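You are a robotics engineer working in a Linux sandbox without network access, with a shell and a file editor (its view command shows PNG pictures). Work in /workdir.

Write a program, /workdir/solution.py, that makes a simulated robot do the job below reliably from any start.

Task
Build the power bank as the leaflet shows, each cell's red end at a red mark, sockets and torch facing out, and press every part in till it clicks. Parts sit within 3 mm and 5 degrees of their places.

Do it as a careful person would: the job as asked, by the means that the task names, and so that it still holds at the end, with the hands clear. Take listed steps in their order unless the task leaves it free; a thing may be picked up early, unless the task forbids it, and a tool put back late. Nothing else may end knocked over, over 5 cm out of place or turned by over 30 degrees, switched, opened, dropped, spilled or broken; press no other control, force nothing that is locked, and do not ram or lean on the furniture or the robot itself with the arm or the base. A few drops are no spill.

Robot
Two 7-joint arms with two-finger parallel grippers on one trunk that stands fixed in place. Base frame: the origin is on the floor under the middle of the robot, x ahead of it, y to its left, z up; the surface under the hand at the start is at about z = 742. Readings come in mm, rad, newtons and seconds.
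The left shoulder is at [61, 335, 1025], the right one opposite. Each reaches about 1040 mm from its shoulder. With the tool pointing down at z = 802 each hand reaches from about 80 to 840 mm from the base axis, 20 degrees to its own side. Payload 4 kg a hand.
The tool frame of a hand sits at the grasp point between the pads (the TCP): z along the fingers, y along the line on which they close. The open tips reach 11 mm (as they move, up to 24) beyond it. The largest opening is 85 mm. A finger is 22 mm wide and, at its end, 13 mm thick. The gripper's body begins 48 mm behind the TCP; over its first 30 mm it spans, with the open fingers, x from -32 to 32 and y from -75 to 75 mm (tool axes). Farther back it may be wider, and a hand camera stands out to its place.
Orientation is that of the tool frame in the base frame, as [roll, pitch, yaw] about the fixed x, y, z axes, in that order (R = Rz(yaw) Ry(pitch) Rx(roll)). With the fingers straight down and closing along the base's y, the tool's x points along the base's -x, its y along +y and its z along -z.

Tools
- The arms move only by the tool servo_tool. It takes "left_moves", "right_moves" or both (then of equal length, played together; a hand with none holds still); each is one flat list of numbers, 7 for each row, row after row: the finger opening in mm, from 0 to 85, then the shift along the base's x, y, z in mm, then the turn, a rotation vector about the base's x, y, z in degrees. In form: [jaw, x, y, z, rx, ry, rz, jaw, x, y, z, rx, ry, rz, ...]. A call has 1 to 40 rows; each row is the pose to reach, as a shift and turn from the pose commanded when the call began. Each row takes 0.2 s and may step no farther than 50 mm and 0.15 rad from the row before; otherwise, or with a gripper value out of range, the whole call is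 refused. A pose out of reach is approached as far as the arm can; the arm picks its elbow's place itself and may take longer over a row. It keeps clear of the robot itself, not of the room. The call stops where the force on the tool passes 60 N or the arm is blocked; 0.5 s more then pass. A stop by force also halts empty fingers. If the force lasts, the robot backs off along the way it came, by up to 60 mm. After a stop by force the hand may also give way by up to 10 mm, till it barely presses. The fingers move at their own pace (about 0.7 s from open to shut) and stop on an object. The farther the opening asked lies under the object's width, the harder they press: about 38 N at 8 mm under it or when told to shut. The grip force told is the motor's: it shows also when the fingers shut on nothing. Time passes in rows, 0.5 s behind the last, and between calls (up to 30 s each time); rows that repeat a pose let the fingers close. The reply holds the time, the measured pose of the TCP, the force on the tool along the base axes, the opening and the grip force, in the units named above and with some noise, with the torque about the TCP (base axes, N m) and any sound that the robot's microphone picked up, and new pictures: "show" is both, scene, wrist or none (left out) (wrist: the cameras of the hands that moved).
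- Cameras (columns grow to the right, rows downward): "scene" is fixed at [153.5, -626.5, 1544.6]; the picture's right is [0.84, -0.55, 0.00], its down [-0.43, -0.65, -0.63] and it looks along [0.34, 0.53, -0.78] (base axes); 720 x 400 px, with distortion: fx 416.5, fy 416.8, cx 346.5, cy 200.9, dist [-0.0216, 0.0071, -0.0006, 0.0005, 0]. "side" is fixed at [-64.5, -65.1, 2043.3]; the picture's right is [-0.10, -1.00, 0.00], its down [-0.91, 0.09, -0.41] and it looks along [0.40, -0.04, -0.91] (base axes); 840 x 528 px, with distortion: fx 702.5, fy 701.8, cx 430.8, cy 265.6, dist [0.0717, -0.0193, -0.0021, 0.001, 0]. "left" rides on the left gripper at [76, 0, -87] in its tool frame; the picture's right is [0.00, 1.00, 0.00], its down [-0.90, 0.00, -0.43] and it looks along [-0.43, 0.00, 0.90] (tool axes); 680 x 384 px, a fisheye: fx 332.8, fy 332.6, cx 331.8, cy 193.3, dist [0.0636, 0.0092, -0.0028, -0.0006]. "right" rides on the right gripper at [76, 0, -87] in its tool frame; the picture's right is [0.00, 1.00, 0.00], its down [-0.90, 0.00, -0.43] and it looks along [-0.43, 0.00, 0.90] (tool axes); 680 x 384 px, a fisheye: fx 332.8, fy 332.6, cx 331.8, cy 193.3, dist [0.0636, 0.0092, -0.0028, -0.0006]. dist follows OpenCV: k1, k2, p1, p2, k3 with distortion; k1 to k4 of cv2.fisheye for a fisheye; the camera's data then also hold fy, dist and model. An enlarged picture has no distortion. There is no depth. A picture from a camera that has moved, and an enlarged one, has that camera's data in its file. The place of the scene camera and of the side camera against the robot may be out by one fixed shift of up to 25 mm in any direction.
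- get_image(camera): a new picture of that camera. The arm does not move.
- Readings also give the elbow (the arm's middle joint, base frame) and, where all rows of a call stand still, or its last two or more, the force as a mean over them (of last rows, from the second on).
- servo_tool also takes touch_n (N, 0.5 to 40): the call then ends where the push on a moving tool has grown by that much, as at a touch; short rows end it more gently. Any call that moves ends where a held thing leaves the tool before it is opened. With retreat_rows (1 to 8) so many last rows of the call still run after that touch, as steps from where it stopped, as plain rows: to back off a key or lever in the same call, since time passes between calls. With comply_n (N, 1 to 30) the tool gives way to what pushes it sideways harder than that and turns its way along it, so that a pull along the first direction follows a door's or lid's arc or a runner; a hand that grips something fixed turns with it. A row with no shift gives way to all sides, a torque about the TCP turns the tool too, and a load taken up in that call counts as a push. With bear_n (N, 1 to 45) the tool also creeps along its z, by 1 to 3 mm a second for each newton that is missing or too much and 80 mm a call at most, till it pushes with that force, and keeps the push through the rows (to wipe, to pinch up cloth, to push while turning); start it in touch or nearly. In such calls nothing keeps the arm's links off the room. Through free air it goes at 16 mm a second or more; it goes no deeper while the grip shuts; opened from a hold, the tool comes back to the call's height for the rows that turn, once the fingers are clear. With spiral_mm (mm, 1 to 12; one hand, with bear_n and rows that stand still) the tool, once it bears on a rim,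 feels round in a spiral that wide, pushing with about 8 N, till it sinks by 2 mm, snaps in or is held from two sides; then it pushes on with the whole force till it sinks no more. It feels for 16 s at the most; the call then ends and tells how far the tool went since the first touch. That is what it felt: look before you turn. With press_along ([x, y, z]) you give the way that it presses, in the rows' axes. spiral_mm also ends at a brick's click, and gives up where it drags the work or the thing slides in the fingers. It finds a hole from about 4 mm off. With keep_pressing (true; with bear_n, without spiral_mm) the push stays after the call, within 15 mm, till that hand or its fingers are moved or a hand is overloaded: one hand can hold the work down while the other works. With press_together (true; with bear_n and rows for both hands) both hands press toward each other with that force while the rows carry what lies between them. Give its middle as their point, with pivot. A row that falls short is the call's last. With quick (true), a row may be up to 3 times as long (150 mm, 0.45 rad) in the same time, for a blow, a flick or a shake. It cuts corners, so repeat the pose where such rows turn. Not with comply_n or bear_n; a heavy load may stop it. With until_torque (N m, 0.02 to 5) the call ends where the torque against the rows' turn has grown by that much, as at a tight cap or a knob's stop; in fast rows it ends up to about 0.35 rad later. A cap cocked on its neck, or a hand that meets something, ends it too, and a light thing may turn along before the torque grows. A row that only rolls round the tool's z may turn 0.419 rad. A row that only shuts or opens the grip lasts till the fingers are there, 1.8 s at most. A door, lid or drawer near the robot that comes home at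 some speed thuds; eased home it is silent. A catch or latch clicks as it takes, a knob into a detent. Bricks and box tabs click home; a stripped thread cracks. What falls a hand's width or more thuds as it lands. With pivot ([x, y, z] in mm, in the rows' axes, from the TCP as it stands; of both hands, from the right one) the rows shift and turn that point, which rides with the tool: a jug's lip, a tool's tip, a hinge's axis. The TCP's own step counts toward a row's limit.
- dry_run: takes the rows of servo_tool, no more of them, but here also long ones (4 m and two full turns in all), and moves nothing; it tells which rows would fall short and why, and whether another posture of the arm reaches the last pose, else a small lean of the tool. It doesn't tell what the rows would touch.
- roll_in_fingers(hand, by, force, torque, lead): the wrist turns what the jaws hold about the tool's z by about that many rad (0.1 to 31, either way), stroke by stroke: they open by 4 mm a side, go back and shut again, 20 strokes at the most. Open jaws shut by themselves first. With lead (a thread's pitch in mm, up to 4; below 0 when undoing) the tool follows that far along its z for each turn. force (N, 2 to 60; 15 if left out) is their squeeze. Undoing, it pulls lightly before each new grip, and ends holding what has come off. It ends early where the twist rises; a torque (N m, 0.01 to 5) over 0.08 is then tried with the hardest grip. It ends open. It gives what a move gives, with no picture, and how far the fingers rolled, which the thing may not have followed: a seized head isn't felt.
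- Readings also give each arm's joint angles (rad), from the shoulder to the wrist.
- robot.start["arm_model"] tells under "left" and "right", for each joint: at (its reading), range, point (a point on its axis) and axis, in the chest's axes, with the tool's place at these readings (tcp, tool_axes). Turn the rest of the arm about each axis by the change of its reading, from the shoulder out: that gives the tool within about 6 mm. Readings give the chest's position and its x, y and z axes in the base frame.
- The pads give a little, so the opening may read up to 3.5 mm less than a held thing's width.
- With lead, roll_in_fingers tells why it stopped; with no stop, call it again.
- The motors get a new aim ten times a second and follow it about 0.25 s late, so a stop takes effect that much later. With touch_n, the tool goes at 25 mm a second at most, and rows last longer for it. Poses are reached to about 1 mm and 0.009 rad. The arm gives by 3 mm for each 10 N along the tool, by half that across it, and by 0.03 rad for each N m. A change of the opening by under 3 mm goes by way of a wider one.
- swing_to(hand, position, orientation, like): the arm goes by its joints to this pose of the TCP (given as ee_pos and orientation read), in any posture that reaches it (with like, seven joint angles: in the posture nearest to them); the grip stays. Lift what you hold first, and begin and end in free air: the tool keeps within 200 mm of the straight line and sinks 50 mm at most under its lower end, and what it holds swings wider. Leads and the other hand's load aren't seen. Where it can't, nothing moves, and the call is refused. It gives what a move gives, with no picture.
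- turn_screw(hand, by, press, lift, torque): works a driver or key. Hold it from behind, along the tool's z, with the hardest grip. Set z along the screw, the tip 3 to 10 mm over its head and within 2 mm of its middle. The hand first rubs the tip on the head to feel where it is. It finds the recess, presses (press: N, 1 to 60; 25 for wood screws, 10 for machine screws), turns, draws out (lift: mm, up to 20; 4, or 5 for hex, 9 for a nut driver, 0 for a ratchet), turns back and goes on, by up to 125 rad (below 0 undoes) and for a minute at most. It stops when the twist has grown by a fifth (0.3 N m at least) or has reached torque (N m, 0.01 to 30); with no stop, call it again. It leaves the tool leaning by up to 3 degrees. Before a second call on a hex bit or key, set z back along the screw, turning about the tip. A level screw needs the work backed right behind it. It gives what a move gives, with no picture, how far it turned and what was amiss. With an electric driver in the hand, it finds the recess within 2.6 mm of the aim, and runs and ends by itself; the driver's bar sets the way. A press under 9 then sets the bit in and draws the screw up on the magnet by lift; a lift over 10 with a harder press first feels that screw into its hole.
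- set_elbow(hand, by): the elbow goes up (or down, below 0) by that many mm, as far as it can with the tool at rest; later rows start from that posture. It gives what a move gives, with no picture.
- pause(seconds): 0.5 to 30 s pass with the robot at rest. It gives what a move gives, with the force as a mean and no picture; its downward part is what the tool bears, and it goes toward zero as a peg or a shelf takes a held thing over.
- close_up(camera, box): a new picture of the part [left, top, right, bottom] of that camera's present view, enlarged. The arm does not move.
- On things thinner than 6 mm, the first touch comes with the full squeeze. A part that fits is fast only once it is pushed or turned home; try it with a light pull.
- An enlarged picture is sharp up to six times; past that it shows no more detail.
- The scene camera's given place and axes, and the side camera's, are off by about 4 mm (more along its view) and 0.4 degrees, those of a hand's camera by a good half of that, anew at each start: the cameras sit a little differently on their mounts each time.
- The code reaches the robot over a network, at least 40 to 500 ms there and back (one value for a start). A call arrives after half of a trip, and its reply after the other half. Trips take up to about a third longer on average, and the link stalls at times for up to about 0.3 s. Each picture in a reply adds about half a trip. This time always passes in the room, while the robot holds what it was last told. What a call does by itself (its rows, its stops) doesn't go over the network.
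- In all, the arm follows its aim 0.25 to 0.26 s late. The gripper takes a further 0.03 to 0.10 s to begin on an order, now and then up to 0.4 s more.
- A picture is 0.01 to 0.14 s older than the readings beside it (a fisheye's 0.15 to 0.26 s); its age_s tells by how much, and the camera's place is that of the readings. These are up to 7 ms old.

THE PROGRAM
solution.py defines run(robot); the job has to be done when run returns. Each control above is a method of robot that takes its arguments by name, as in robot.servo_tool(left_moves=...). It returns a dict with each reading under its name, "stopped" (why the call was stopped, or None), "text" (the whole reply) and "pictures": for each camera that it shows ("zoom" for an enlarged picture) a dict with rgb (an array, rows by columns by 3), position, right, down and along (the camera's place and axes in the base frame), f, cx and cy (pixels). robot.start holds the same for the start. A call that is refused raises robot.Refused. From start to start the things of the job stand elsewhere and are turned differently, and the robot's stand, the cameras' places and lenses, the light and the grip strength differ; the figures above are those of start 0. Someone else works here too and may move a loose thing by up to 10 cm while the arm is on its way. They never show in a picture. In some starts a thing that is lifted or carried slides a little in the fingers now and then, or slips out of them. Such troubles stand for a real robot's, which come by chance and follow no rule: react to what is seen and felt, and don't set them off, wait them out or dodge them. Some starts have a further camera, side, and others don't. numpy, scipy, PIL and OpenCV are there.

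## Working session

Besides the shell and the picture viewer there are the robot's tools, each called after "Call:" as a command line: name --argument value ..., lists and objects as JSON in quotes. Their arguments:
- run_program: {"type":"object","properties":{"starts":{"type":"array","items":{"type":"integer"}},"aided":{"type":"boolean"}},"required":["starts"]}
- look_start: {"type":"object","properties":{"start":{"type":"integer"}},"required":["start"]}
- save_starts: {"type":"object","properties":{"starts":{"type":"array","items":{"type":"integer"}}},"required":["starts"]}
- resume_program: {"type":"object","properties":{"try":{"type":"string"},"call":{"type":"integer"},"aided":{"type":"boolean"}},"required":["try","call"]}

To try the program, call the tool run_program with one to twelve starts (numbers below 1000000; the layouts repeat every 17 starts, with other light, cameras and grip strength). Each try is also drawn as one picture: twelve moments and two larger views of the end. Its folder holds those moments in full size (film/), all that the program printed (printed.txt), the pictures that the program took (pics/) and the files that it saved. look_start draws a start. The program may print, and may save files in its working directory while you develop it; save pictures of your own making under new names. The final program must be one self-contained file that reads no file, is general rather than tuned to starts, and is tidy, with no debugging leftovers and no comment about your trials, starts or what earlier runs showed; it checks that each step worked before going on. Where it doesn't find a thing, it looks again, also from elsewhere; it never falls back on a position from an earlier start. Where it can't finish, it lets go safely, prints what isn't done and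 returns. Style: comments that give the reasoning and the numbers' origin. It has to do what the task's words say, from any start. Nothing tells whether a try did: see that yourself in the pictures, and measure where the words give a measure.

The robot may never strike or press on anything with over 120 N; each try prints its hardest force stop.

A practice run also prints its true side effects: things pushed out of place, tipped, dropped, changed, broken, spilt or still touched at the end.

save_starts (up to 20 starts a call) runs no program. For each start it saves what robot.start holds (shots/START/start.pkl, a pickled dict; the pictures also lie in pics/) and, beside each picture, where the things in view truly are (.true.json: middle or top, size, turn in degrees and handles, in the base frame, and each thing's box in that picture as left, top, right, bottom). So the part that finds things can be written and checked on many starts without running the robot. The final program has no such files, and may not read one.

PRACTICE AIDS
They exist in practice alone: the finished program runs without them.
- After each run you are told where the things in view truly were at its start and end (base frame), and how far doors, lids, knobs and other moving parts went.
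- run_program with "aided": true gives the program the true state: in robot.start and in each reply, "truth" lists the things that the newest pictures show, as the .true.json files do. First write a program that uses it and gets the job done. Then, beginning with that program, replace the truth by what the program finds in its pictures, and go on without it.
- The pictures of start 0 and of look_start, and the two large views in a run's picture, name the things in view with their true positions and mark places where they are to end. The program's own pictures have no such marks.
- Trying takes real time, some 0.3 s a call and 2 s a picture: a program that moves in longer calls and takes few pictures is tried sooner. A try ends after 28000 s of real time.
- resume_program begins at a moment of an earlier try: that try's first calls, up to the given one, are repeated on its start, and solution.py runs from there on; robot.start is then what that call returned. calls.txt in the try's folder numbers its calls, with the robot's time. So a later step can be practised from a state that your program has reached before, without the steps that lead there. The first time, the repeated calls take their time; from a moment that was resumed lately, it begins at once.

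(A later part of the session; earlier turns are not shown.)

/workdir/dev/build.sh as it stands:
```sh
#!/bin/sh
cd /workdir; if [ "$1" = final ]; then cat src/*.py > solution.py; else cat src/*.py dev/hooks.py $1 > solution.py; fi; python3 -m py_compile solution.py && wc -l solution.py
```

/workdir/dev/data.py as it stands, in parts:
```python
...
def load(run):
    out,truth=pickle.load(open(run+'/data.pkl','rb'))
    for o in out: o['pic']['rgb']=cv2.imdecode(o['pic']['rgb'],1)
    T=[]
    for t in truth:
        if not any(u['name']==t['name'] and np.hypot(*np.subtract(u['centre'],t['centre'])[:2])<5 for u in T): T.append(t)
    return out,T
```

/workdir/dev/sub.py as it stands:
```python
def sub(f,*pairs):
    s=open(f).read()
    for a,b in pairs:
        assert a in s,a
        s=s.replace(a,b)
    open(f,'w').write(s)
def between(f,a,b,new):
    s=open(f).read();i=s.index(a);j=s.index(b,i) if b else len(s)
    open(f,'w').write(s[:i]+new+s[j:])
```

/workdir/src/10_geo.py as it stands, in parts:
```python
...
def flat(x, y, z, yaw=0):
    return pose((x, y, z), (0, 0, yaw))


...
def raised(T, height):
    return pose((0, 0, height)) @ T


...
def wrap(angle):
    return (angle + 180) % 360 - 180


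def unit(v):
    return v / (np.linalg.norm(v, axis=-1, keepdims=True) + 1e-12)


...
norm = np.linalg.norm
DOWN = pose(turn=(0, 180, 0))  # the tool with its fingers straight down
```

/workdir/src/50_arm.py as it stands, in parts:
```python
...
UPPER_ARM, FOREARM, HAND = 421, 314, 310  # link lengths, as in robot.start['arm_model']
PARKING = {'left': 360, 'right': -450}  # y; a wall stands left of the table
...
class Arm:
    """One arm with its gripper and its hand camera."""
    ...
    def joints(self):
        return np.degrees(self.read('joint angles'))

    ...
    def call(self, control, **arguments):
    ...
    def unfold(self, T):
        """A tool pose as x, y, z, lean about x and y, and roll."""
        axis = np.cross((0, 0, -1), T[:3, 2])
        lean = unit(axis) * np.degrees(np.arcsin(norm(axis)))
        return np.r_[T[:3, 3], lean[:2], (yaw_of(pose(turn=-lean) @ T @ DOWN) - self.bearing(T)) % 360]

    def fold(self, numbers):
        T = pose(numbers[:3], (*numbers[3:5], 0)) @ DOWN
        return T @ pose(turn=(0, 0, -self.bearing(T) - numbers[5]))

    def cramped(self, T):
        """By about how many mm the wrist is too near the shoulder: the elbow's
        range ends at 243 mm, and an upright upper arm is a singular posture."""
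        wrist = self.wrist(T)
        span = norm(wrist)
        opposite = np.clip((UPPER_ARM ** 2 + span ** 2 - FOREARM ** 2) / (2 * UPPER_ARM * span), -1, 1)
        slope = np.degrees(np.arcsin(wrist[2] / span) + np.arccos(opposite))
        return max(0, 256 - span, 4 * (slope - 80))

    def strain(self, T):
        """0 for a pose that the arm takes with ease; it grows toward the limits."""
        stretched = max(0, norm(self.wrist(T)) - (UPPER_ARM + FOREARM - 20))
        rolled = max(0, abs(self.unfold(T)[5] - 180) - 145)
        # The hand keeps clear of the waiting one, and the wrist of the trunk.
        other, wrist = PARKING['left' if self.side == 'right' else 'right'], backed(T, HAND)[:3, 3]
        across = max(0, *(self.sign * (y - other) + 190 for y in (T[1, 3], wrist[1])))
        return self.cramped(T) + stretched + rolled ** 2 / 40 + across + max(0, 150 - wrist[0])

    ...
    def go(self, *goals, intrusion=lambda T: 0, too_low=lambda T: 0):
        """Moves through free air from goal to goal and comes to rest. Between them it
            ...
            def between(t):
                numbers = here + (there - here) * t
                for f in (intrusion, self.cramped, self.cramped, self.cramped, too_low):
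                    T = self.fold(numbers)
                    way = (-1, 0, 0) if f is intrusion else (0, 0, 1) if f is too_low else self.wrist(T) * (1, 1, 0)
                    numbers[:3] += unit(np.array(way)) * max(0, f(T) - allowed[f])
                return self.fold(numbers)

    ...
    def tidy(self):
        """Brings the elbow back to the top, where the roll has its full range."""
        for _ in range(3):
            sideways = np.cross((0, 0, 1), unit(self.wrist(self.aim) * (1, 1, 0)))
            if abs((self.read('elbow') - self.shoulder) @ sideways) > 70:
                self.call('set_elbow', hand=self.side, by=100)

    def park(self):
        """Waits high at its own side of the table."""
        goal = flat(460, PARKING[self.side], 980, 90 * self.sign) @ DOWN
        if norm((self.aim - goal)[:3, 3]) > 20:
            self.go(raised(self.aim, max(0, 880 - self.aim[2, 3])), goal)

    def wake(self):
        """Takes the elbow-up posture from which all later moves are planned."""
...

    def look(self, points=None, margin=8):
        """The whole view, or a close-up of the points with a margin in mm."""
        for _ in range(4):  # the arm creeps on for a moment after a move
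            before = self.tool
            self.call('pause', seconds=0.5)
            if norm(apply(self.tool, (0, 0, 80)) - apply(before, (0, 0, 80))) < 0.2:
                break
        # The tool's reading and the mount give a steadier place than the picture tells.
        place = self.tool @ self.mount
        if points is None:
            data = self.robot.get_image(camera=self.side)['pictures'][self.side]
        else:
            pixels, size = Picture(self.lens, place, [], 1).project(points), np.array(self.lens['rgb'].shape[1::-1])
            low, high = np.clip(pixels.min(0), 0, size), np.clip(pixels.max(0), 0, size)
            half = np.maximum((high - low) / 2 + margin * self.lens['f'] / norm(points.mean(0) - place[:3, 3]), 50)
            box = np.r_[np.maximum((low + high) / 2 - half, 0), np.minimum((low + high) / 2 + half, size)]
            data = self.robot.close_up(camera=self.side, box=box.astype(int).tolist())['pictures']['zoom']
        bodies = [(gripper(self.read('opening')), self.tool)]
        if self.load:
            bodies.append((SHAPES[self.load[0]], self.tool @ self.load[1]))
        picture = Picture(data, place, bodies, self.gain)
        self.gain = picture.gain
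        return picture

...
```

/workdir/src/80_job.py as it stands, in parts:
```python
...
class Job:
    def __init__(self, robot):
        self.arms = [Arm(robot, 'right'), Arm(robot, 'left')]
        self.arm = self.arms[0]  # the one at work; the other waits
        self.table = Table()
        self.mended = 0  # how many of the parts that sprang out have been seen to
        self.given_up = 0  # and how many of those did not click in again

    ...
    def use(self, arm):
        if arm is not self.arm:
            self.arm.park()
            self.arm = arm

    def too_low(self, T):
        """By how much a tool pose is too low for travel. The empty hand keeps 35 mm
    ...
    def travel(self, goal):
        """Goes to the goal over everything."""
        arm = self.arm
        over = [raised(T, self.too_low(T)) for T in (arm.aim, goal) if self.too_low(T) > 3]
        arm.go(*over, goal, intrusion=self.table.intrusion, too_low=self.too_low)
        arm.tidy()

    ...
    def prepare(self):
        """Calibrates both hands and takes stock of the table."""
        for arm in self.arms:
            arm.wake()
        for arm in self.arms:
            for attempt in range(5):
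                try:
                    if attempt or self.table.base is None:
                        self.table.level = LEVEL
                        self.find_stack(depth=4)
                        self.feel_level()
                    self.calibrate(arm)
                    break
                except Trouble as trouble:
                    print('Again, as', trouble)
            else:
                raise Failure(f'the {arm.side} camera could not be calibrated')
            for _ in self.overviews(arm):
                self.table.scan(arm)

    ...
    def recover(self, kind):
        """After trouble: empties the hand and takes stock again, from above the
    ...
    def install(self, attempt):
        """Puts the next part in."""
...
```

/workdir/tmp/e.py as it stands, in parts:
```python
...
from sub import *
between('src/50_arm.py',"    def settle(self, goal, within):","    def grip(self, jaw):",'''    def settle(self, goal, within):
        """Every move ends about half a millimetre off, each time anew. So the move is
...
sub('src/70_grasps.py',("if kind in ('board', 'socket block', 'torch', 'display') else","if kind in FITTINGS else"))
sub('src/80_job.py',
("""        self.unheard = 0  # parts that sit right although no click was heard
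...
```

```bash
cd /workdir; python3 - <<'E'
import sys; sys.path[:0]=['dev']
from sub import *
between('src/50_arm.py','    def cramped(self, T):','    def strain(self, T):','''    def cramped(self, T):
        """By about how many mm the wrist is too near the shoulder. The elbow's range ends at 243 mm;
        an upright upper arm is a singular posture, and so is a hand in line with the forearm."""
        wrist = self.wrist(T)
        span, outward = norm(wrist), unit(wrist * (1, 1, 0))
        opposite = np.clip((UPPER_ARM ** 2 + span ** 2 - FOREARM ** 2) / (2 * UPPER_ARM * span), -1, 1)
        slope = np.arcsin(wrist[2] / span) + np.arccos(opposite)
        bend = (wrist @ outward - UPPER_ARM * np.cos(slope)) / FOREARM - T[:3, 2] @ outward
        return max(0, 256 - span, 4 * (np.degrees(slope) - 80), 3 * (4 - np.degrees(bend)))

''')
between('src/50_arm.py','    def park(self):','    def look(self','''    def untwist(self):
        """Takes the elbow-up posture from which all moves are planned, if the arm is in another."""
        if min(self.joints[[1, 5]]) > -2:
            return
        goal = flat(520, -335 * self.sign, 1000, 90 * self.sign) @ DOWN
        if self.aim[2, 3] < 930:  # the swing needs room
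            self.go(raised(self.aim, 930 - self.aim[2, 3]), self.fold(np.r_[goal[:3, 3], self.unfold(self.aim)[3:]]))
        self.call('swing_to', hand=self.side, position=goal[:3, 3].tolist(),
                  orientation=Rotation.from_matrix(goal[:3, :3]).as_euler('xyz').tolist(),
                  like=np.radians([0, 25, 0, 85, 0, 70, -90]).tolist())
        self.aim = self.tool

    def park(self):
        """Waits high at its own side of the table."""
        self.untwist()
        goal = flat(460, PARKING[self.side], 980, 90 * self.sign) @ DOWN
        if norm((self.aim - goal)[:3, 3]) > 20:
            self.go(raised(self.aim, max(0, 880 - self.aim[2, 3])), goal)
            self.tidy()

''')
sub('src/80_job.py',("""        for arm in self.arms:
            arm.wake()
""","""        for arm in self.arms:
            arm.park()
"""),("""        arm = self.arm
        over = [raised(T, self.too_low(T))""","""        arm = self.arm
        if not arm.load:
            arm.untwist()
        over = [raised(T, self.too_low(T))"""))
E
grep -n "wake" dev/*.py | head; python3 - <<'E'
import pickle,glob,numpy as np
R=[]
for f in glob.glob('/workdir/shots/*/start.pkl'):
    s=pickle.load(open(f,'rb'))
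    for side in ('left','right'):
        q=np.degrees(s[side+'_joint angles']); R.append((side,*np.round(s[side+'_ee_pos']).astype(int).tolist(),*q.round().astype(int).tolist()))
print(len(R)); print('z range',min(r[3] for r in R),max(r[3] for r in R)); print([r for r in R if min(r[5],r[9])<5][:20])
E
```

```text
38
z range 979 1088
[]
```

```bash
cd /workdir; python3 - <<'E'
import sys; sys.path[:0]=['dev']
from sub import *
sub('src/50_arm.py',("""880 - self.aim[2, 3])), goal)
            self.tidy()
""","""880 - self.aim[2, 3])), goal)
        self.tidy()
"""))
E
grep -l swing_to runs/*/calls.txt | wc -l; grep -l swing_to runs/*/calls.txt | tail -5
cat > dev/exp9.py <<'E'


# practise: flip the wrist on purpose, at several places, and go on
def _build(job):
    table = job.table
    for side, x, y, roll, lean in ((0, 500, -230, 140, (-17, -36)), (1, 330, 150, 60, (5, -30)), (0, 300, -200, 300, (0, -28)), (1, 480, 100, 200, (12, -40))):
        try:
            arm = job.arms[side]; job.use(arm); keep = Arm.cramped; Arm.cramped = lambda s, T: 0
            try:
                job.travel(arm.fold([x, y, 880, 0, 0, roll])); job.travel(arm.fold([x, y, 880, *lean, roll])); job.travel(arm.fold([x + 100, y, 880, 0, 0, roll]))
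            finally: Arm.cramped = keep
            print('after lean', arm.joints.round())
            job.install(0); print('after install', job.arm.side, [a.joints.round() for a in job.arms])
        except Trouble as e:
            print('trouble', e, arm.joints.round()); job.recover('cell'); print('recovered', arm.joints.round())
Job.build = _build
E
dev/build.sh dev/exp9.py
```

```text
13
runs/031_start229/calls.txt
runs/035_start262/calls.txt
runs/036_start262/calls.txt
runs/037_start262/calls.txt
runs/038_start262/calls.txt
1865 solution.py
```

Call:
run_program --starts '[271]'

```text
start 271: the program ran to its end; ended at 537 s after 302 calls; force stops 0; side effects: none; picture: runs/040_start271/film.png
truly, at the start (base frame, mm): blue bottom shell middle [482.0, -27.0, 751.0], turned 5.0 degrees; green cell middle [332.0, 207.0, 751.0], turned -102.0 degrees; green cell middle [430.0, 210.0, 755.0], turned 90.0 degrees; green cell middle [480.0, 210.0, 755.0], turned 90.0 degrees; green cell middle [572.0, 167.0, 754.0], turned 152.0 degrees; grey cell deck middle [625.0, -311.0, 756.0], turned 91.0 degrees; green cell middle [399.0, 83.0, 755.0], turned 179.0 degrees; green cell middle [468.0, 32.0, 751.0], turned -5.0 degrees; green cell middle [480.0, 120.0, 755.0], turned -90.0 degrees; green cell middle [564.0, 116.0, 755.0], turned -172.0 degrees; white board deck middle [613.0, -29.0, 751.0], turned -101.0 degrees; green charger board middle [354.0, -5.0, 747.0], turned 66.0 degrees; black socket block middle [386.0, -439.0, 745.0], turned -2.0 degrees; yellow torch middle [428.0, -316.0, 748.0], turned 110.0 degrees; charge display middle [456.0, -112.0, 747.0], turned 102.0 degrees; blue top shell middle [531.0, -319.0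, 752.0], turned -99.0 degrees
truly, at the end (base frame, mm): blue bottom shell middle [482.0, -30.0, 751.0], turned 7.0 degrees; green cell middle [332.0, 207.0, 751.0], turned -102.0 degrees; green cell middle [430.0, 210.0, 755.0], turned 90.0 degrees; green cell middle [480.0, 210.0, 755.0], turned 90.0 degrees; green cell middle [572.0, 167.0, 754.0], turned 152.0 degrees; grey cell deck middle [625.0, -311.0, 756.0], turned 91.0 degrees; green cell middle [448.0, -45.0, 754.0], turned 7.0 degrees; green cell middle [537.0, 61.0, 751.0], turned -12.0 degrees; green cell middle [446.0, -23.0, 754.0], turned 6.0 degrees; green cell middle [564.0, 116.0, 755.0], turned -172.0 degrees; white board deck middle [613.0, -29.0, 751.0], turned -101.0 degrees; green charger board middle [354.0, -5.0, 747.0], turned 66.0 degrees; black socket block middle [386.0, -439.0, 745.0], turned -2.0 degrees; yellow torch middle [428.0, -316.0, 748.0], turned 110.0 degrees; charge display middle [456.0, -112.0, 747.0], turned 102.0 degrees; blue top shell middle [531.0, -319.0, 752.0], turned -99.0 degrees
after lean [  1.  42. -16.  78.  12.  62. -49.]
after install right [array([ 52.,  34.,  21.,  98., -15.,  51., -19.]), array([ 19.,  16.,  34., 102., -10.,  64., -72.])]
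after lean [ 11.  27. -20. 107.  12.  48. 109.]
after install left [array([  2.,  19.,  25.,  98.,  -9.,  65., -64.]), array([ 31.,  42., -17.,  83.,  13.,  57., 125.])]
trouble the right arm did not reach its goal [  3.   8. -44. 145.  53.  25.  71.]
recovered [  0.  14. -33. 118.   8.  60. 109.]
after lean [ 18.  44. -10.  74.   8.  63. -25.]
trouble the part slipped out of the fingers [ 36.  49.  -6.  78.   6.  53. -50.]
recovered [ 35.  41.  -7.  69.   5.  70. -48.]
The power bank is built.
```

```bash
cd /workdir; cat > dev/exp9.py <<'E'


# practise: flip the wrist on purpose, at several places, and go on
def _build(job):
    table = job.table
    for side, x, y, roll, q5 in ((0, 560, -130, 140, -175), (1, 400, 150, 60, 175), (0, 400, -200, 300, 175), (1, 600, 100, 200, -175)):
        try:
            arm = job.arms[side]; job.use(arm)
            goal = arm.fold([480, -300 * arm.sign, 1000, 0, 0, roll]); job.travel(goal); q = arm.joints
            arm.call('swing_to', hand=arm.side, position=goal[:3, 3].tolist(), orientation=Rotation.from_matrix(goal[:3, :3]).as_euler('xyz').tolist(),
                     like=np.radians([*q[:4], q5, -q[5], wrap(q[6] + 180)]).tolist()); arm.aim = arm.tool
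            print('flipped', arm.joints.round())
            arm.go(arm.fold([x, y, 830, 0, 0, roll])); print('low', arm.joints.round())
            job.install(0); print('after install', job.arm.side, [a.joints.round() for a in job.arms])
        except Trouble as e:
            print('trouble', e, arm.joints.round()); job.recover('cell'); print('recovered', arm.joints.round())
Job.build = _build
E
dev/build.sh dev/exp9.py
```

```text
1866 solution.py
```

Call:
run_program --starts '[271]'

```text
start 271: the program ran to its end; ended at 698 s after 335 calls; force stops 0; side effects: none; picture: runs/041_start271/film.png
truly, at the start (base frame, mm): blue bottom shell middle [482.0, -27.0, 751.0], turned 5.0 degrees; green cell middle [332.0, 207.0, 751.0], turned -102.0 degrees; green cell middle [430.0, 210.0, 755.0], turned 90.0 degrees; green cell middle [480.0, 210.0, 755.0], turned 90.0 degrees; green cell middle [572.0, 167.0, 754.0], turned 152.0 degrees; grey cell deck middle [625.0, -311.0, 756.0], turned 91.0 degrees; green cell middle [399.0, 83.0, 755.0], turned 179.0 degrees; green cell middle [468.0, 32.0, 751.0], turned -5.0 degrees; green cell middle [480.0, 120.0, 755.0], turned -90.0 degrees; green cell middle [564.0, 116.0, 755.0], turned -172.0 degrees; white board deck middle [613.0, -29.0, 751.0], turned -101.0 degrees; green charger board middle [354.0, -5.0, 747.0], turned 66.0 degrees; black socket block middle [386.0, -439.0, 745.0], turned -2.0 degrees; yellow torch middle [428.0, -316.0, 748.0], turned 110.0 degrees; charge display middle [456.0, -112.0, 747.0], turned 102.0 degrees; blue top shell middle [531.0, -319.0, 752.0], turned -99.0 degrees
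truly, at the end (base frame, mm): blue bottom shell middle [483.0, -32.0, 751.0], turned 5.0 degrees; green cell middle [332.0, 207.0, 751.0], turned -102.0 degrees; green cell middle [430.0, 210.0, 755.0], turned 90.0 degrees; green cell middle [480.0, 210.0, 755.0], turned 90.0 degrees; green cell middle [517.0, -18.0, 754.0], turned 6.0 degrees; grey cell deck middle [625.0, -311.0, 756.0], turned 91.0 degrees; green cell middle [449.0, -46.0, 754.0], turned 5.0 degrees; green cell middle [519.0, -40.0, 754.0], turned 4.0 degrees; green cell middle [447.0, -24.0, 754.0], turned 6.0 degrees; green cell middle [564.0, 116.0, 755.0], turned -172.0 degrees; white board deck middle [613.0, -29.0, 751.0], turned -101.0 degrees; green charger board middle [354.0, -5.0, 747.0], turned 66.0 degrees; black socket block middle [386.0, -439.0, 745.0], turned -2.0 degrees; yellow torch middle [428.0, -316.0, 748.0], turned 110.0 degrees; charge display middle [456.0, -112.0, 747.0], turned 102.0 degrees; blue top shell middle [531.0, -319.0, 752.0], turned -99.0 degrees
flipped [  -8.   19.  -17.   93. -174.  -69.  135.]
low [   4.   48.  -31.   83. -153.  -57.  120.]
after install right [array([ 47.,  33.,  15.,  98., -11.,  49., -23.]), array([ 21.,  17.,  35., 102., -10.,  65., -72.])]
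flipped [ 17.  18.  17.  94. 174. -69. -54.]
low [ 46.  30.  25. 116. 160. -38. -39.]
after install left [array([ 10.,  20.,  36.,  98., -13.,  66., -59.]), array([ 30.,  42., -18.,  83.,  14.,  57., 124.])]
flipped [ 16.  18.  17.  94. 174. -69. -53.]
low [ 40.  28.  26. 120. 160. -36. -40.]
after install right [array([ 23.,  41., -18.,  85.,  14.,  56., -37.]), array([ 14.,  17.,  24., 101.,  -7.,  63., -78.])]
flipped [ -10.   19.  -19.   94. -173.  -68.  154.]
low [   7.   54.  -34.   71. -150.  -64.  140.]
after install left [array([-11.,  18.,   8.,  98.,  -3.,  64., -70.]), array([ 26.,  49., -19.,  70.,  16.,  64., 127.])]
The power bank is built.
```

```bash
cd /workdir; dev/build.sh; mkdir -p dev/old/src041; cp src/* dev/old/src041/
```

```text
1849 solution.py
```

Call:
run_program --starts '[273,274,275,276,277,278,279,280,281,282,283,284]'

```text
start 273: the program ran to its end; ended at 1309 s after 712 calls; force stops 0; side effects: none; picture: runs/042_start273/film.png
truly, at the start (base frame, mm): blue bottom shell middle [339.0, -65.0, 751.0], turned -90.0 degrees; green cell middle [301.0, 210.0, 755.0], turned 1.0 degrees; green cell middle [327.0, 355.0, 749.0], turned 20.0 degrees; green cell middle [463.0, 221.0, 758.0], turned -129.0 degrees; green cell middle [566.0, 197.0, 751.0], turned -43.0 degrees; grey cell deck middle [452.0, -62.0, 756.0], turned -88.0 degrees; green cell middle [309.0, 50.0, 751.0], turned -11.0 degrees; green cell middle [380.0, 120.0, 755.0], turned -90.0 degrees; green cell middle [437.0, 92.0, 757.0], turned 69.0 degrees; green cell middle [579.0, 109.0, 751.0], turned 5.0 degrees; white board deck middle [558.0, 3.0, 751.0], turned 88.0 degrees; green charger board middle [414.0, -253.0,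 747.0], turned 138.0 degrees; black socket block middle [564.0, -348.0, 747.0], turned 161.0 degrees; yellow torch middle [533.0, -133.0, 748.0], turned -99.0 degrees; charge display middle [320.0, -192.0, 747.0], turned -83.0 degrees; blue top shell middle [455.0, -400.0, 752.0], turned -130.0 degrees
truly, at the end (base frame, mm): blue bottom shell middle [334.0, -66.0, 751.0], turned -88.0 degrees; green cell middle [346.0, -101.0, 776.0], turned -89.0 degrees; green cell middle [344.0, -30.0, 776.0], turned -87.0 degrees; green cell middle [322.0, -31.0, 776.0], turned -88.0 degrees; green cell middle [322.0, -31.0, 754.0], turned -88.0 degrees; grey cell deck middle [334.0, -66.0, 768.0], turned -88.0 degrees; green cell middle [346.0, -101.0, 754.0], turned -87.0 degrees; green cell middle [344.0, -30.0, 754.0], turned -88.0 degrees; green cell middle [324.0, -102.0, 754.0], turned -88.0 degrees; green cell middle [324.0, -102.0, 776.0], turned -87.0 degrees; white board deck middle [334.0, -66.0, 786.0], turned -88.0 degrees; green charger board middle [334.0, -66.0, 794.0], turned -88.0 degrees; black socket block middle [332.0, -7.0, 794.0], turned -88.0 degrees; yellow torch middle [336.0, -126.0, 795.0], turned -88.0 degrees; charge display middle [334.0, -84.0, 799.0], turned -88.0 degrees; blue top shell middle [334.0, -66.0, 799.0], turned -88.0 degrees
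The power bank is built.

start 274: the program ran to its end; ended at 1341 s after 731 calls; force stops 0; side effects: none; picture: runs/042_start274/film.png
truly, at the start (base frame, mm): blue bottom shell middle [347.0, -56.0, 751.0], turned 88.0 degrees; green cell middle [373.0, 185.0, 755.0], turned -89.0 degrees; green cell middle [423.0, 186.0, 755.0], turned 91.0 degrees; green cell middle [350.0, 319.0, 749.0], turned 129.0 degrees; green cell middle [529.0, 245.0, 754.0], turned 47.0 degrees; grey cell deck middle [466.0, -86.0, 756.0], turned 90.0 degrees; green cell middle [375.0, 95.0, 755.0], turned -89.0 degrees; green cell middle [425.0, 96.0, 755.0], turned -89.0 degrees; green cell middle [514.0, 11.0, 751.0], turned 22.0 degrees; green cell middle [640.0, 169.0, 751.0], turned -24.0 degrees; white board deck middle [603.0, 28.0, 751.0], turned -91.0 degrees; green charger board middle [600.0, -198.0, 747.0], turned 47.0 degrees; black socket block middle [404.0, -75.0, 747.0], turned 15.0 degrees; yellow torch middle [467.0, -200.0, 748.0], turned 99.0 degrees; charge display middle [364.0, -299.0, 747.0], turned -122.0 degrees; blue top shell middle [514.0, -299.0, 752.0], turned 14.0 degrees
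truly, at the end (base frame, mm): blue bottom shell middle [355.0, -59.0, 751.0], turned 88.0 degrees; green cell middle [345.0, -23.0, 754.0], turned 88.0 degrees; green cell middle [364.0, -95.0, 776.0], turned 87.0 degrees; green cell middle [368.0, -24.0, 776.0], turned 88.0 degrees; green cell middle [342.0, -94.0, 776.0], turned 88.0 degrees; grey cell deck middle [355.0, -59.0, 768.0], turned 88.0 degrees; green cell middle [368.0, -24.0, 754.0], turned 87.0 degrees; green cell middle [364.0, -95.0, 754.0], turned 87.0 degrees; green cell middle [342.0, -94.0, 754.0], turned 88.0 degrees; green cell middle [345.0, -23.0, 776.0], turned 88.0 degrees; white board deck middle [355.0, -59.0, 786.0], turned 88.0 degrees; green charger board middle [355.0, -59.0, 794.0], turned 88.0 degrees; black socket block middle [352.0, -118.0, 794.0], turned 88.0 degrees; yellow torch middle [357.0, 1.0, 795.0], turned 88.0 degrees; charge display middle [356.0, -41.0, 799.0], turned 88.0 degrees; blue top shell middle [355.0, -59.0, 799.0], turned 87.0 degrees
Again, as the torch is not where it was
The power bank is built.

start 275: the program ran to its end; ended at 1372 s after 770 calls; force stops 0; side effects: none; picture: runs/042_start275/film.png
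truly, at the start (base frame, mm): blue bottom shell middle [350.0, 22.0, 751.0], turned -98.0 degrees; green cell middle [330.0, 296.0, 755.0], turned -98.0 degrees; green cell middle [380.0, 290.0, 755.0], turned 82.0 degrees; green cell middle [444.0, 276.0, 758.0], turned 127.0 degrees; green cell middle [567.0, 181.0, 751.0], turned 32.0 degrees; grey cell deck middle [457.0, -2.0, 756.0], turned -111.0 degrees; green cell middle [319.0, 207.0, 755.0], turned -98.0 degrees; green cell middle [387.0, 180.0, 755.0], turned 57.0 degrees; green cell middle [444.0, 113.0, 751.0], turned -4.0 degrees; green cell middle [467.0, 187.0, 755.0], turned 82.0 degrees; white board deck middle [568.0, 28.0, 751.0], turned -91.0 degrees; green charger board middle [339.0, -304.0, 747.0], turned 9.0 degrees; black socket block middle [275.0, 89.0, 747.0], turned 126.0 degrees; yellow torch middle [409.0, -112.0, 748.0], turned 26.0 degrees; charge display middle [417.0, -248.0, 747.0], turned -151.0 degrees; blue top shell middle [641.0, -241.0, 751.0], turned 39.0 degrees
truly, at the end (base frame, mm): blue bottom shell middle [342.0, 25.0, 751.0], turned -97.0 degrees; green cell middle [327.0, -9.0, 776.0], turned -98.0 degrees; green cell middle [358.0, 59.0, 776.0], turned -98.0 degrees; green cell middle [336.0, 62.0, 776.0], turned -97.0 degrees; green cell middle [349.0, -11.0, 776.0], turned -98.0 degrees; grey cell deck middle [342.0, 25.0, 768.0], turned -97.0 degrees; green cell middle [336.0, 62.0, 754.0], turned -98.0 degrees; green cell middle [358.0, 59.0, 754.0], turned -97.0 degrees; green cell middle [327.0, -9.0, 754.0], turned -97.0 degrees; green cell middle [349.0, -12.0, 754.0], turned -98.0 degrees; white board deck middle [342.0, 25.0, 786.0], turned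 -97.0 degrees; green charger board middle [342.0, 25.0, 794.0], turned -97.0 degrees; black socket block middle [350.0, 84.0, 794.0], turned -97.0 degrees; yellow torch middle [335.0, -34.0, 795.0], turned -97.0 degrees; charge display middle [340.0, 7.0, 799.0], turned -97.0 degrees; blue top shell middle [342.0, 25.0, 799.0], turned -97.0 degrees
Again, as the part slipped out of the fingers
The power bank is built.

start 276: the program ran to its end; ended at 1773 s after 865 calls; force stops 0; side effects: none; picture: runs/042_start276/film.png
truly, at the start (base frame, mm): blue bottom shell middle [251.0, -150.0, 751.0], turned -81.0 degrees; green cell middle [241.0, 236.0, 753.0], turned 134.0 degrees; green cell middle [371.0, 404.0, 749.0], turned 138.0 degrees; green cell middle [394.0, 275.0, 755.0], turned 84.0 degrees; green cell middle [465.0, 311.0, 755.0], turned 163.0 degrees; grey cell deck middle [421.0, -7.0, 756.0], turned -93.0 degrees; green cell middle [259.0, 152.0, 755.0], turned -117.0 degrees; green cell middle [335.0, 190.0, 755.0], turned -96.0 degrees; green cell middle [384.0, 185.0, 755.0], turned -96.0 degrees; green cell middle [417.0, 128.0, 754.0], turned -91.0 degrees; white board deck middle [527.0, 10.0, 751.0], turned -87.0 degrees; green charger board middle [327.0, -319.0, 747.0], turned 103.0 degrees; black socket block middle [467.0, -388.0, 745.0], turned 113.0 degrees; yellow torch middle [325.0, -126.0, 748.0], turned 40.0 degrees; charge display middle [345.0, -18.0, 747.0], turned 59.0 degrees; blue top shell middle [437.0, -209.0, 752.0], turned 65.0 degrees
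truly, at the end (base frame, mm): blue bottom shell middle [232.0, -203.0, 751.0], turned -80.0 degrees; green cell middle [249.0, -236.0, 776.0], turned -80.0 degrees; green cell middle [249.0, -236.0, 754.0], turned -79.0 degrees; green cell middle [227.0, -240.0, 754.0], turned -81.0 degrees; green cell middle [228.0, -240.0, 776.0], turned -80.0 degrees; grey cell deck middle [232.0, -203.0, 768.0], turned -80.0 degrees; green cell middle [237.0, -166.0, 776.0], turned -80.0 degrees; green cell middle [215.0, -170.0, 754.0], turned -81.0 degrees; green cell middle [237.0, -166.0, 754.0], turned -80.0 degrees; green cell middle [215.0, -170.0, 776.0], turned -80.0 degrees; white board deck middle [232.0, -203.0, 786.0], turned -80.0 degrees; green charger board middle [232.0, -203.0, 794.0], turned -80.0 degrees; black socket block middle [222.0, -145.0, 794.0], turned -80.0 degrees; yellow torch middle [243.0, -262.0, 795.0], turned -80.0 degrees; charge display middle [235.0, -221.0, 799.0], turned -80.0 degrees; blue top shell middle [232.0, -203.0, 799.0], turned -80.0 degrees
Again, as the views of the bottom shell disagree
Again, as the right arm did not reach its goal
Again, as the right arm did not reach its goal
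Again, as the part slipped out of the fingers
Again, as the part slipped out of the fingers
Again, as the fingers met something beside the cell
The power bank is built.

start 277: the program ran to its end; ended at 1444 s after 746 calls; force stops 0; side effects: none; picture: runs/042_start277/film.png
truly, at the start (base frame, mm): blue bottom shell middle [282.0, -20.0, 751.0], turned -99.0 degrees; green cell middle [255.0, 251.0, 756.0], turned 153.0 degrees; green cell middle [309.0, 363.0, 749.0], turned -10.0 degrees; green cell middle [358.0, 311.0, 755.0], turned -85.0 degrees; green cell middle [302.0, 409.0, 749.0], turned -145.0 degrees; grey cell deck middle [425.0, -63.0, 756.0], turned 84.0 degrees; green cell middle [280.0, 170.0, 755.0], turned -90.0 degrees; green cell middle [330.0, 170.0, 755.0], turned -90.0 degrees; green cell middle [380.0, 170.0, 755.0], turned -90.0 degrees; green cell middle [530.0, 97.0, 751.0], turned 178.0 degrees; white board deck middle [524.0, -10.0, 751.0], turned -98.0 degrees; green charger board middle [276.0, -187.0, 747.0], turned 15.0 degrees; black socket block middle [494.0, -391.0, 745.0], turned 52.0 degrees; yellow torch middle [412.0, -163.0, 748.0], turned -88.0 degrees; charge display middle [358.0, -334.0, 747.0], turned -20.0 degrees; blue top shell middle [484.0, -294.0, 752.0], turned -33.0 degrees
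truly, at the end (base frame, mm): blue bottom shell middle [273.0, -20.0, 751.0], turned -99.0 degrees; green cell middle [278.0, -57.0, 776.0], turned -100.0 degrees; green cell middle [267.0, 17.0, 776.0], turned -98.0 degrees; green cell middle [278.0, -57.0, 754.0], turned -98.0 degrees; green cell middle [289.0, 13.0, 776.0], turned -100.0 degrees; grey cell deck middle [273.0, -20.0, 768.0], turned -99.0 degrees; green cell middle [256.0, -53.0, 754.0], turned -99.0 degrees; green cell middle [289.0, 13.0, 754.0], turned -99.0 degrees; green cell middle [267.0, 17.0, 754.0], turned -99.0 degrees; green cell middle [256.0, -53.0, 776.0], turned -98.0 degrees; white board deck middle [273.0, -20.0, 786.0], turned -99.0 degrees; green charger board middle [273.0, -20.0, 794.0], turned -99.0 degrees; black socket block middle [281.0, 38.0, 794.0], turned -99.0 degrees; yellow torch middle [263.0, -79.0, 795.0], turned -100.0 degrees; charge display middle [270.0, -38.0, 799.0], turned -99.0 degrees; blue top shell middle [273.0, -20.0, 799.0], turned -99.0 degrees
The power bank is built.

start 278: the program ran to its end; ended at 1499 s after 716 calls; force stops 0; side effects: none; picture: runs/042_start278/film.png
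truly, at the start (base frame, mm): blue bottom shell middle [298.0, 46.0, 751.0], turned -95.0 degrees; green cell middle [324.0, 475.0, 749.0], turned -66.0 degrees; green cell middle [380.0, 392.0, 755.0], turned 90.0 degrees; green cell middle [436.0, 402.0, 755.0], turned 70.0 degrees; green cell middle [599.0, 399.0, 751.0], turned -142.0 degrees; grey cell deck middle [468.0, 128.0, 756.0], turned -80.0 degrees; green cell middle [282.0, 281.0, 753.0], turned -157.0 degrees; green cell middle [380.0, 270.0, 755.0], turned -90.0 degrees; green cell middle [432.0, 288.0, 757.0], turned 119.0 degrees; green cell middle [480.0, 270.0, 755.0], turned 90.0 degrees; white board deck middle [571.0, 194.0, 751.0], turned -96.0 degrees; green charger board middle [381.0, 156.0, 747.0], turned -102.0 degrees; black socket block middle [511.0, -50.0, 747.0], turned 13.0 degrees; yellow torch middle [384.0, 1.0, 748.0], turned -103.0 degrees; charge display middle [355.0, -76.0, 747.0], turned -166.0 degrees; blue top shell middle [431.0, -188.0, 752.0], turned 121.0 degrees
truly, at the end (base frame, mm): blue bottom shell middle [290.0, 44.0, 751.0], turned -95.0 degrees; green cell middle [282.0, 81.0, 776.0], turned -95.0 degrees; green cell middle [275.0, 10.0, 754.0], turned -95.0 degrees; green cell middle [298.0, 8.0, 754.0], turned -96.0 degrees; green cell middle [298.0, 8.0, 776.0], turned -95.0 degrees; grey cell deck middle [290.0, 44.0, 768.0], turned -95.0 degrees; green cell middle [276.0, 10.0, 776.0], turned -94.0 degrees; green cell middle [304.0, 79.0, 776.0], turned -95.0 degrees; green cell middle [282.0, 81.0, 754.0], turned -95.0 degrees; green cell middle [304.0, 79.0, 754.0], turned -96.0 degrees; white board deck middle [290.0, 44.0, 786.0], turned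 -95.0 degrees; green charger board middle [290.0, 44.0, 794.0], turned -95.0 degrees; black socket block middle [295.0, 103.0, 794.0], turned -95.0 degrees; yellow torch middle [285.0, -15.0, 795.0], turned -95.0 degrees; charge display middle [288.0, 26.0, 799.0], turned -95.0 degrees; blue top shell middle [290.0, 44.0, 799.0], turned -95.0 degrees
Again, as the cell is not where it was
The power bank is built.

start 279: the program ran to its end; ended at 1381 s after 735 calls; force stops 0; side effects: none; picture: runs/042_start279/film.png
truly, at the start (base frame, mm): blue bottom shell middle [320.0, -58.0, 751.0], turned -94.0 degrees; green cell middle [253.0, 221.0, 751.0], turned -48.0 degrees; green cell middle [393.0, 235.0, 755.0], turned 86.0 degrees; green cell middle [443.0, 232.0, 755.0], turned 86.0 degrees; green cell middle [461.0, 188.0, 755.0], turned -7.0 degrees; grey cell deck middle [405.0, -165.0, 756.0], turned 85.0 degrees; green cell middle [225.0, -58.0, 751.0], turned 134.0 degrees; green cell middle [371.0, 165.0, 757.0], turned -52.0 degrees; green cell middle [334.0, 64.0, 751.0], turned -1.0 degrees; green cell middle [519.0, 84.0, 751.0], turned -170.0 degrees; white board deck middle [521.0, -77.0, 751.0], turned -97.0 degrees; green charger board middle [378.0, -305.0, 747.0], turned -154.0 degrees; black socket block middle [301.0, -428.0, 745.0], turned 116.0 degrees; yellow torch middle [392.0, -43.0, 748.0], turned 103.0 degrees; charge display middle [315.0, -219.0, 747.0], turned 157.0 degrees; blue top shell middle [505.0, -298.0, 752.0], turned -95.0 degrees
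truly, at the end (base frame, mm): blue bottom shell middle [311.0, -59.0, 751.0], turned -94.0 degrees; green cell middle [320.0, -95.0, 776.0], turned -93.0 degrees; green cell middle [320.0, -95.0, 754.0], turned -94.0 degrees; green cell middle [325.0, -24.0, 776.0], turned -95.0 degrees; green cell middle [298.0, -93.0, 776.0], turned -94.0 degrees; grey cell deck middle [311.0, -59.0, 768.0], turned -94.0 degrees; green cell middle [303.0, -22.0, 776.0], turned -94.0 degrees; green cell middle [298.0, -93.0, 754.0], turned -93.0 degrees; green cell middle [325.0, -24.0, 754.0], turned -93.0 degrees; green cell middle [303.0, -22.0, 754.0], turned -94.0 degrees; white board deck middle [311.0, -59.0, 786.0], turned -94.0 degrees; green charger board middle [311.0, -59.0, 794.0], turned -94.0 degrees; black socket block middle [315.0, 0.0, 794.0], turned -94.0 degrees; yellow torch middle [307.0, -118.0, 795.0], turned -93.0 degrees; charge display middle [310.0, -77.0, 799.0], turned -94.0 degrees; blue top shell middle [311.0, -59.0, 799.0], turned -94.0 degrees
The power bank is built.

start 280: the program ran to its end; ended at 1542 s after 712 calls; force stops 0; side effects: none; picture: runs/042_start280/film.png
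truly, at the start (base frame, mm): blue bottom shell middle [260.0, 44.0, 751.0], turned -100.0 degrees; green cell middle [234.0, 424.0, 749.0], turned 72.0 degrees; green cell middle [313.0, 302.0, 755.0], turned 85.0 degrees; green cell middle [381.0, 421.0, 749.0], turned -7.0 degrees; green cell middle [546.0, 409.0, 750.0], turned 54.0 degrees; grey cell deck middle [396.0, 50.0, 756.0], turned -97.0 degrees; green cell middle [255.0, 217.0, 755.0], turned -95.0 degrees; green cell middle [305.0, 212.0, 755.0], turned -95.0 degrees; green cell middle [356.0, 240.0, 757.0], turned 122.0 degrees; green cell middle [536.0, 226.0, 751.0], turned -125.0 degrees; white board deck middle [520.0, 76.0, 751.0], turned -94.0 degrees; green charger board middle [264.0, -115.0, 747.0], turned -30.0 degrees; black socket block middle [276.0, -218.0, 747.0], turned -81.0 degrees; yellow torch middle [432.0, -73.0, 748.0], turned -120.0 degrees; charge display middle [385.0, -149.0, 747.0], turned 162.0 degrees; blue top shell middle [507.0, -146.0, 752.0], turned -91.0 degrees
truly, at the end (base frame, mm): blue bottom shell middle [258.0, 47.0, 751.0], turned -99.0 degrees; green cell middle [263.0, 10.0, 776.0], turned -99.0 degrees; green cell middle [241.0, 14.0, 754.0], turned -99.0 degrees; green cell middle [263.0, 10.0, 754.0], turned -99.0 degrees; green cell middle [241.0, 14.0, 776.0], turned -99.0 degrees; grey cell deck middle [258.0, 47.0, 768.0], turned -99.0 degrees; green cell middle [274.0, 80.0, 776.0], turned -98.0 degrees; green cell middle [274.0, 80.0, 754.0], turned -100.0 degrees; green cell middle [252.0, 84.0, 754.0], turned -99.0 degrees; green cell middle [252.0, 84.0, 776.0], turned -99.0 degrees; white board deck middle [258.0, 47.0, 786.0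], turned -99.0 degrees; green charger board middle [258.0, 47.0, 794.0], turned -99.0 degrees; black socket block middle [267.0, 105.0, 794.0], turned -98.0 degrees; yellow torch middle [248.0, -12.0, 795.0], turned -99.0 degrees; charge display middle [255.0, 29.0, 799.0], turned -99.0 degrees; blue top shell middle [258.0, 47.0, 799.0], turned -99.0 degrees
Again, as the grey deck is not where it was
The power bank is built.

start 281: the program ran to its end; ended at 1586 s after 772 calls; force stops 0; side effects: none; picture: runs/042_start281/film.png
truly, at the start (base frame, mm): blue bottom shell middle [356.0, -22.0, 751.0], turned -72.0 degrees; green cell middle [291.0, 313.0, 755.0], turned 94.0 degrees; green cell middle [344.0, 273.0, 757.0], turned 61.0 degrees; green cell middle [416.0, 284.0, 755.0], turned 93.0 degrees; green cell middle [590.0, 232.0, 751.0], turned 169.0 degrees; grey cell deck middle [554.0, -102.0, 756.0], turned -155.0 degrees; green cell middle [282.0, 107.0, 751.0], turned -166.0 degrees; green cell middle [371.0, 191.0, 755.0], turned -87.0 degrees; green cell middle [421.0, 194.0, 755.0], turned -87.0 degrees; green cell middle [438.0, 69.0, 751.0], turned 80.0 degrees; white board deck middle [586.0, 66.0, 751.0], turned -62.0 degrees; green charger board middle [346.0, -395.0, 745.0], turned -18.0 degrees; black socket block middle [563.0, -217.0, 747.0], turned -172.0 degrees; yellow torch middle [373.0, -215.0, 748.0], turned -5.0 degrees; charge display middle [457.0, -6.0, 747.0], turned 145.0 degrees; blue top shell middle [536.0, -335.0, 752.0], turned -150.0 degrees
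truly, at the end (base frame, mm): blue bottom shell middle [349.0, -27.0, 751.0], turned -73.0 degrees; green cell middle [349.0, -65.0, 776.0], turned -73.0 degrees; green cell middle [328.0, 3.0, 776.0], turned -73.0 degrees; green cell middle [350.0, 10.0, 776.0], turned -73.0 degrees; green cell middle [370.0, -58.0, 776.0], turned -74.0 degrees; grey cell deck middle [349.0, -27.0, 768.0], turned -73.0 degrees; green cell middle [370.0, -58.0, 754.0], turned -73.0 degrees; green cell middle [349.0, -65.0, 754.0], turned -73.0 degrees; green cell middle [329.0, 3.0, 754.0], turned -73.0 degrees; green cell middle [350.0, 10.0, 754.0], turned -73.0 degrees; white board deck middle [349.0, -27.0, 786.0], turned -73.0 degrees; green charger board middle [349.0, -27.0, 794.0], turned -73.0 degrees; black socket block middle [332.0, 29.0, 794.0], turned -73.0 degrees; yellow torch middle [367.0, -85.0, 795.0], turned -73.0 degrees; charge display middle [355.0, -45.0, 799.0], turned -73.0 degrees; blue top shell middle [349.0, -27.0, 799.0], turned -73.0 degrees
Again, as the part slipped out of the fingers
Again, as the part slipped out of the fingers
The power bank is built.

start 282: the program ran to its end; ended at 1387 s after 786 calls; force stops 0; side effects: none; picture: runs/042_start282/film.png
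truly, at the start (base frame, mm): blue bottom shell middle [326.0, 0.0, 751.0], turned -94.0 degrees; green cell middle [228.0, 314.0, 751.0], turned 91.0 degrees; green cell middle [330.0, 260.0, 755.0], turned 90.0 degrees; green cell middle [402.0, 286.0, 755.0], turned 84.0 degrees; green cell middle [491.0, 230.0, 751.0], turned -39.0 degrees; grey cell deck middle [407.0, 3.0, 756.0], turned -89.0 degrees; green cell middle [241.0, 18.0, 751.0], turned -10.0 degrees; green cell middle [305.0, 96.0, 751.0], turned 155.0 degrees; green cell middle [380.0, 170.0, 755.0], turned -90.0 degrees; green cell middle [430.0, 170.0, 755.0], turned 90.0 degrees; white board deck middle [538.0, 49.0, 751.0], turned -91.0 degrees; green charger board middle [315.0, -257.0, 747.0], turned 138.0 degrees; black socket block middle [462.0, -392.0, 745.0], turned 125.0 degrees; yellow torch middle [299.0, -144.0, 748.0], turned 17.0 degrees; charge display middle [299.0, -342.0, 747.0], turned -137.0 degrees; blue top shell middle [512.0, -184.0, 752.0], turned -102.0 degrees
truly, at the end (base frame, mm): blue bottom shell middle [321.0, 0.0, 751.0], turned -92.0 degrees; green cell middle [331.0, -36.0, 776.0], turned -92.0 degrees; green cell middle [331.0, -36.0, 754.0], turned -92.0 degrees; green cell middle [333.0, 35.0, 776.0], turned -92.0 degrees; green cell middle [311.0, 36.0, 776.0], turned -92.0 degrees; grey cell deck middle [321.0, 0.0, 768.0], turned -92.0 degrees; green cell middle [311.0, 36.0, 754.0], turned -92.0 degrees; green cell middle [308.0, -35.0, 754.0], turned -92.0 degrees; green cell middle [308.0, -35.0, 776.0], turned -92.0 degrees; green cell middle [333.0, 35.0, 754.0], turned -93.0 degrees; white board deck middle [321.0, 0.0, 786.0], turned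 -92.0 degrees; green charger board middle [321.0, 0.0, 794.0], turned -92.0 degrees; black socket block middle [323.0, 59.0, 794.0], turned -91.0 degrees; yellow torch middle [319.0, -60.0, 795.0], turned -93.0 degrees; charge display middle [320.0, -18.0, 799.0], turned -92.0 degrees; blue top shell middle [321.0, 0.0, 799.0], turned -92.0 degrees
Again, as the part slipped out of the fingers
Again, as the part slipped out of the fingers
The power bank is built.

start 283: the program ran to its end; ended at 1417 s after 708 calls; force stops 0; side effects: none; picture: runs/042_start283/film.png
truly, at the start (base frame, mm): blue bottom shell middle [392.0, 18.0, 751.0], turned 159.0 degrees; green cell middle [353.0, 315.0, 755.0], turned -15.0 degrees; green cell middle [428.0, 267.0, 755.0], turned 87.0 degrees; green cell middle [496.0, 274.0, 757.0], turned 120.0 degrees; green cell middle [625.0, 149.0, 751.0], turned -154.0 degrees; grey cell deck middle [510.0, -10.0, 756.0], turned -90.0 degrees; green cell middle [343.0, 163.0, 755.0], turned -133.0 degrees; green cell middle [415.0, 188.0, 758.0], turned -110.0 degrees; green cell middle [474.0, 175.0, 755.0], turned -93.0 degrees; green cell middle [585.0, 123.0, 751.0], turned 110.0 degrees; white board deck middle [620.0, -116.0, 751.0], turned 96.0 degrees; green charger board middle [370.0, -116.0, 747.0], turned -90.0 degrees; black socket block middle [656.0, 49.0, 747.0], turned 63.0 degrees; yellow torch middle [376.0, -287.0, 748.0], turned 86.0 degrees; charge display middle [353.0, -427.0, 745.0], turned -67.0 degrees; blue top shell middle [458.0, -282.0, 752.0], turned 68.0 degrees
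truly, at the end (base frame, mm): blue bottom shell middle [403.0, 25.0, 751.0], turned 159.0 degrees; green cell middle [365.0, 27.0, 776.0], turned 158.0 degrees; green cell middle [374.0, 48.0, 754.0], turned 158.0 degrees; green cell middle [440.0, 22.0, 776.0], turned 159.0 degrees; green cell middle [432.0, 2.0, 776.0], turned 158.0 degrees; grey cell deck middle [403.0, 25.0, 768.0], turned 159.0 degrees; green cell middle [440.0, 22.0, 754.0], turned 159.0 degrees; green cell middle [432.0, 1.0, 754.0], turned 158.0 degrees; green cell middle [365.0, 27.0, 754.0], turned 158.0 degrees; green cell middle [374.0, 48.0, 776.0], turned 158.0 degrees; white board deck middle [403.0, 25.0, 786.0], turned 159.0 degrees; green charger board middle [403.0, 25.0, 794.0], turned 159.0 degrees; black socket block middle [458.0, 3.0, 794.0], turned 158.0 degrees; yellow torch middle [347.0, 47.0, 795.0], turned 157.0 degrees; charge display middle [386.0, 31.0, 799.0], turned 159.0 degrees; blue top shell middle [403.0, 25.0, 799.0], turned 159.0 degrees
The power bank is built.

start 284: the program ran to its end; ended at 1438 s after 779 calls; force stops 0; side effects: none; picture: runs/042_start284/film.png
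truly, at the start (base frame, mm): blue bottom shell middle [406.0, 23.0, 751.0], turned -75.0 degrees; green cell middle [397.0, 347.0, 755.0], turned 96.0 degrees; green cell middle [424.0, 363.0, 755.0], turned 85.0 degrees; green cell middle [473.0, 359.0, 755.0], turned 84.0 degrees; green cell middle [603.0, 253.0, 751.0], turned -88.0 degrees; grey cell deck middle [518.0, 73.0, 756.0], turned -98.0 degrees; green cell middle [375.0, 140.0, 751.0], turned -18.0 degrees; green cell middle [437.0, 230.0, 755.0], turned 78.0 degrees; green cell middle [465.0, 269.0, 755.0], turned -96.0 degrees; green cell middle [587.0, 215.0, 751.0], turned 108.0 degrees; white board deck middle [634.0, 81.0, 751.0], turned -104.0 degrees; green charger board middle [562.0, -312.0, 747.0], turned -64.0 degrees; black socket block middle [443.0, -111.0, 747.0], turned 173.0 degrees; yellow torch middle [373.0, -184.0, 748.0], turned -64.0 degrees; charge display middle [389.0, -233.0, 747.0], turned -10.0 degrees; blue top shell middle [591.0, -179.0, 752.0], turned -54.0 degrees
truly, at the end (base frame, mm): blue bottom shell middle [402.0, 18.0, 751.0], turned -74.0 degrees; green cell middle [422.0, -14.0, 776.0], turned -74.0 degrees; green cell middle [401.0, -19.0, 776.0], turned -74.0 degrees; green cell middle [403.0, 55.0, 754.0], turned -75.0 degrees; green cell middle [382.0, 49.0, 776.0], turned -74.0 degrees; grey cell deck middle [402.0, 18.0, 768.0], turned -74.0 degrees; green cell middle [382.0, 49.0, 754.0], turned -74.0 degrees; green cell middle [401.0, -19.0, 754.0], turned -74.0 degrees; green cell middle [422.0, -13.0, 754.0], turned -74.0 degrees; green cell middle [403.0, 55.0, 776.0], turned -74.0 degrees; white board deck middle [402.0, 18.0, 786.0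], turned -74.0 degrees; green charger board middle [402.0, 18.0, 794.0], turned -75.0 degrees; black socket block middle [386.0, 74.0, 794.0], turned -74.0 degrees; yellow torch middle [418.0, -40.0, 795.0], turned -74.0 degrees; charge display middle [407.0, 0.0, 799.0], turned -74.0 degrees; blue top shell middle [402.0, 18.0, 799.0], turned -75.0 degrees
Again, as the board is not where it was
The power bank is built.
```

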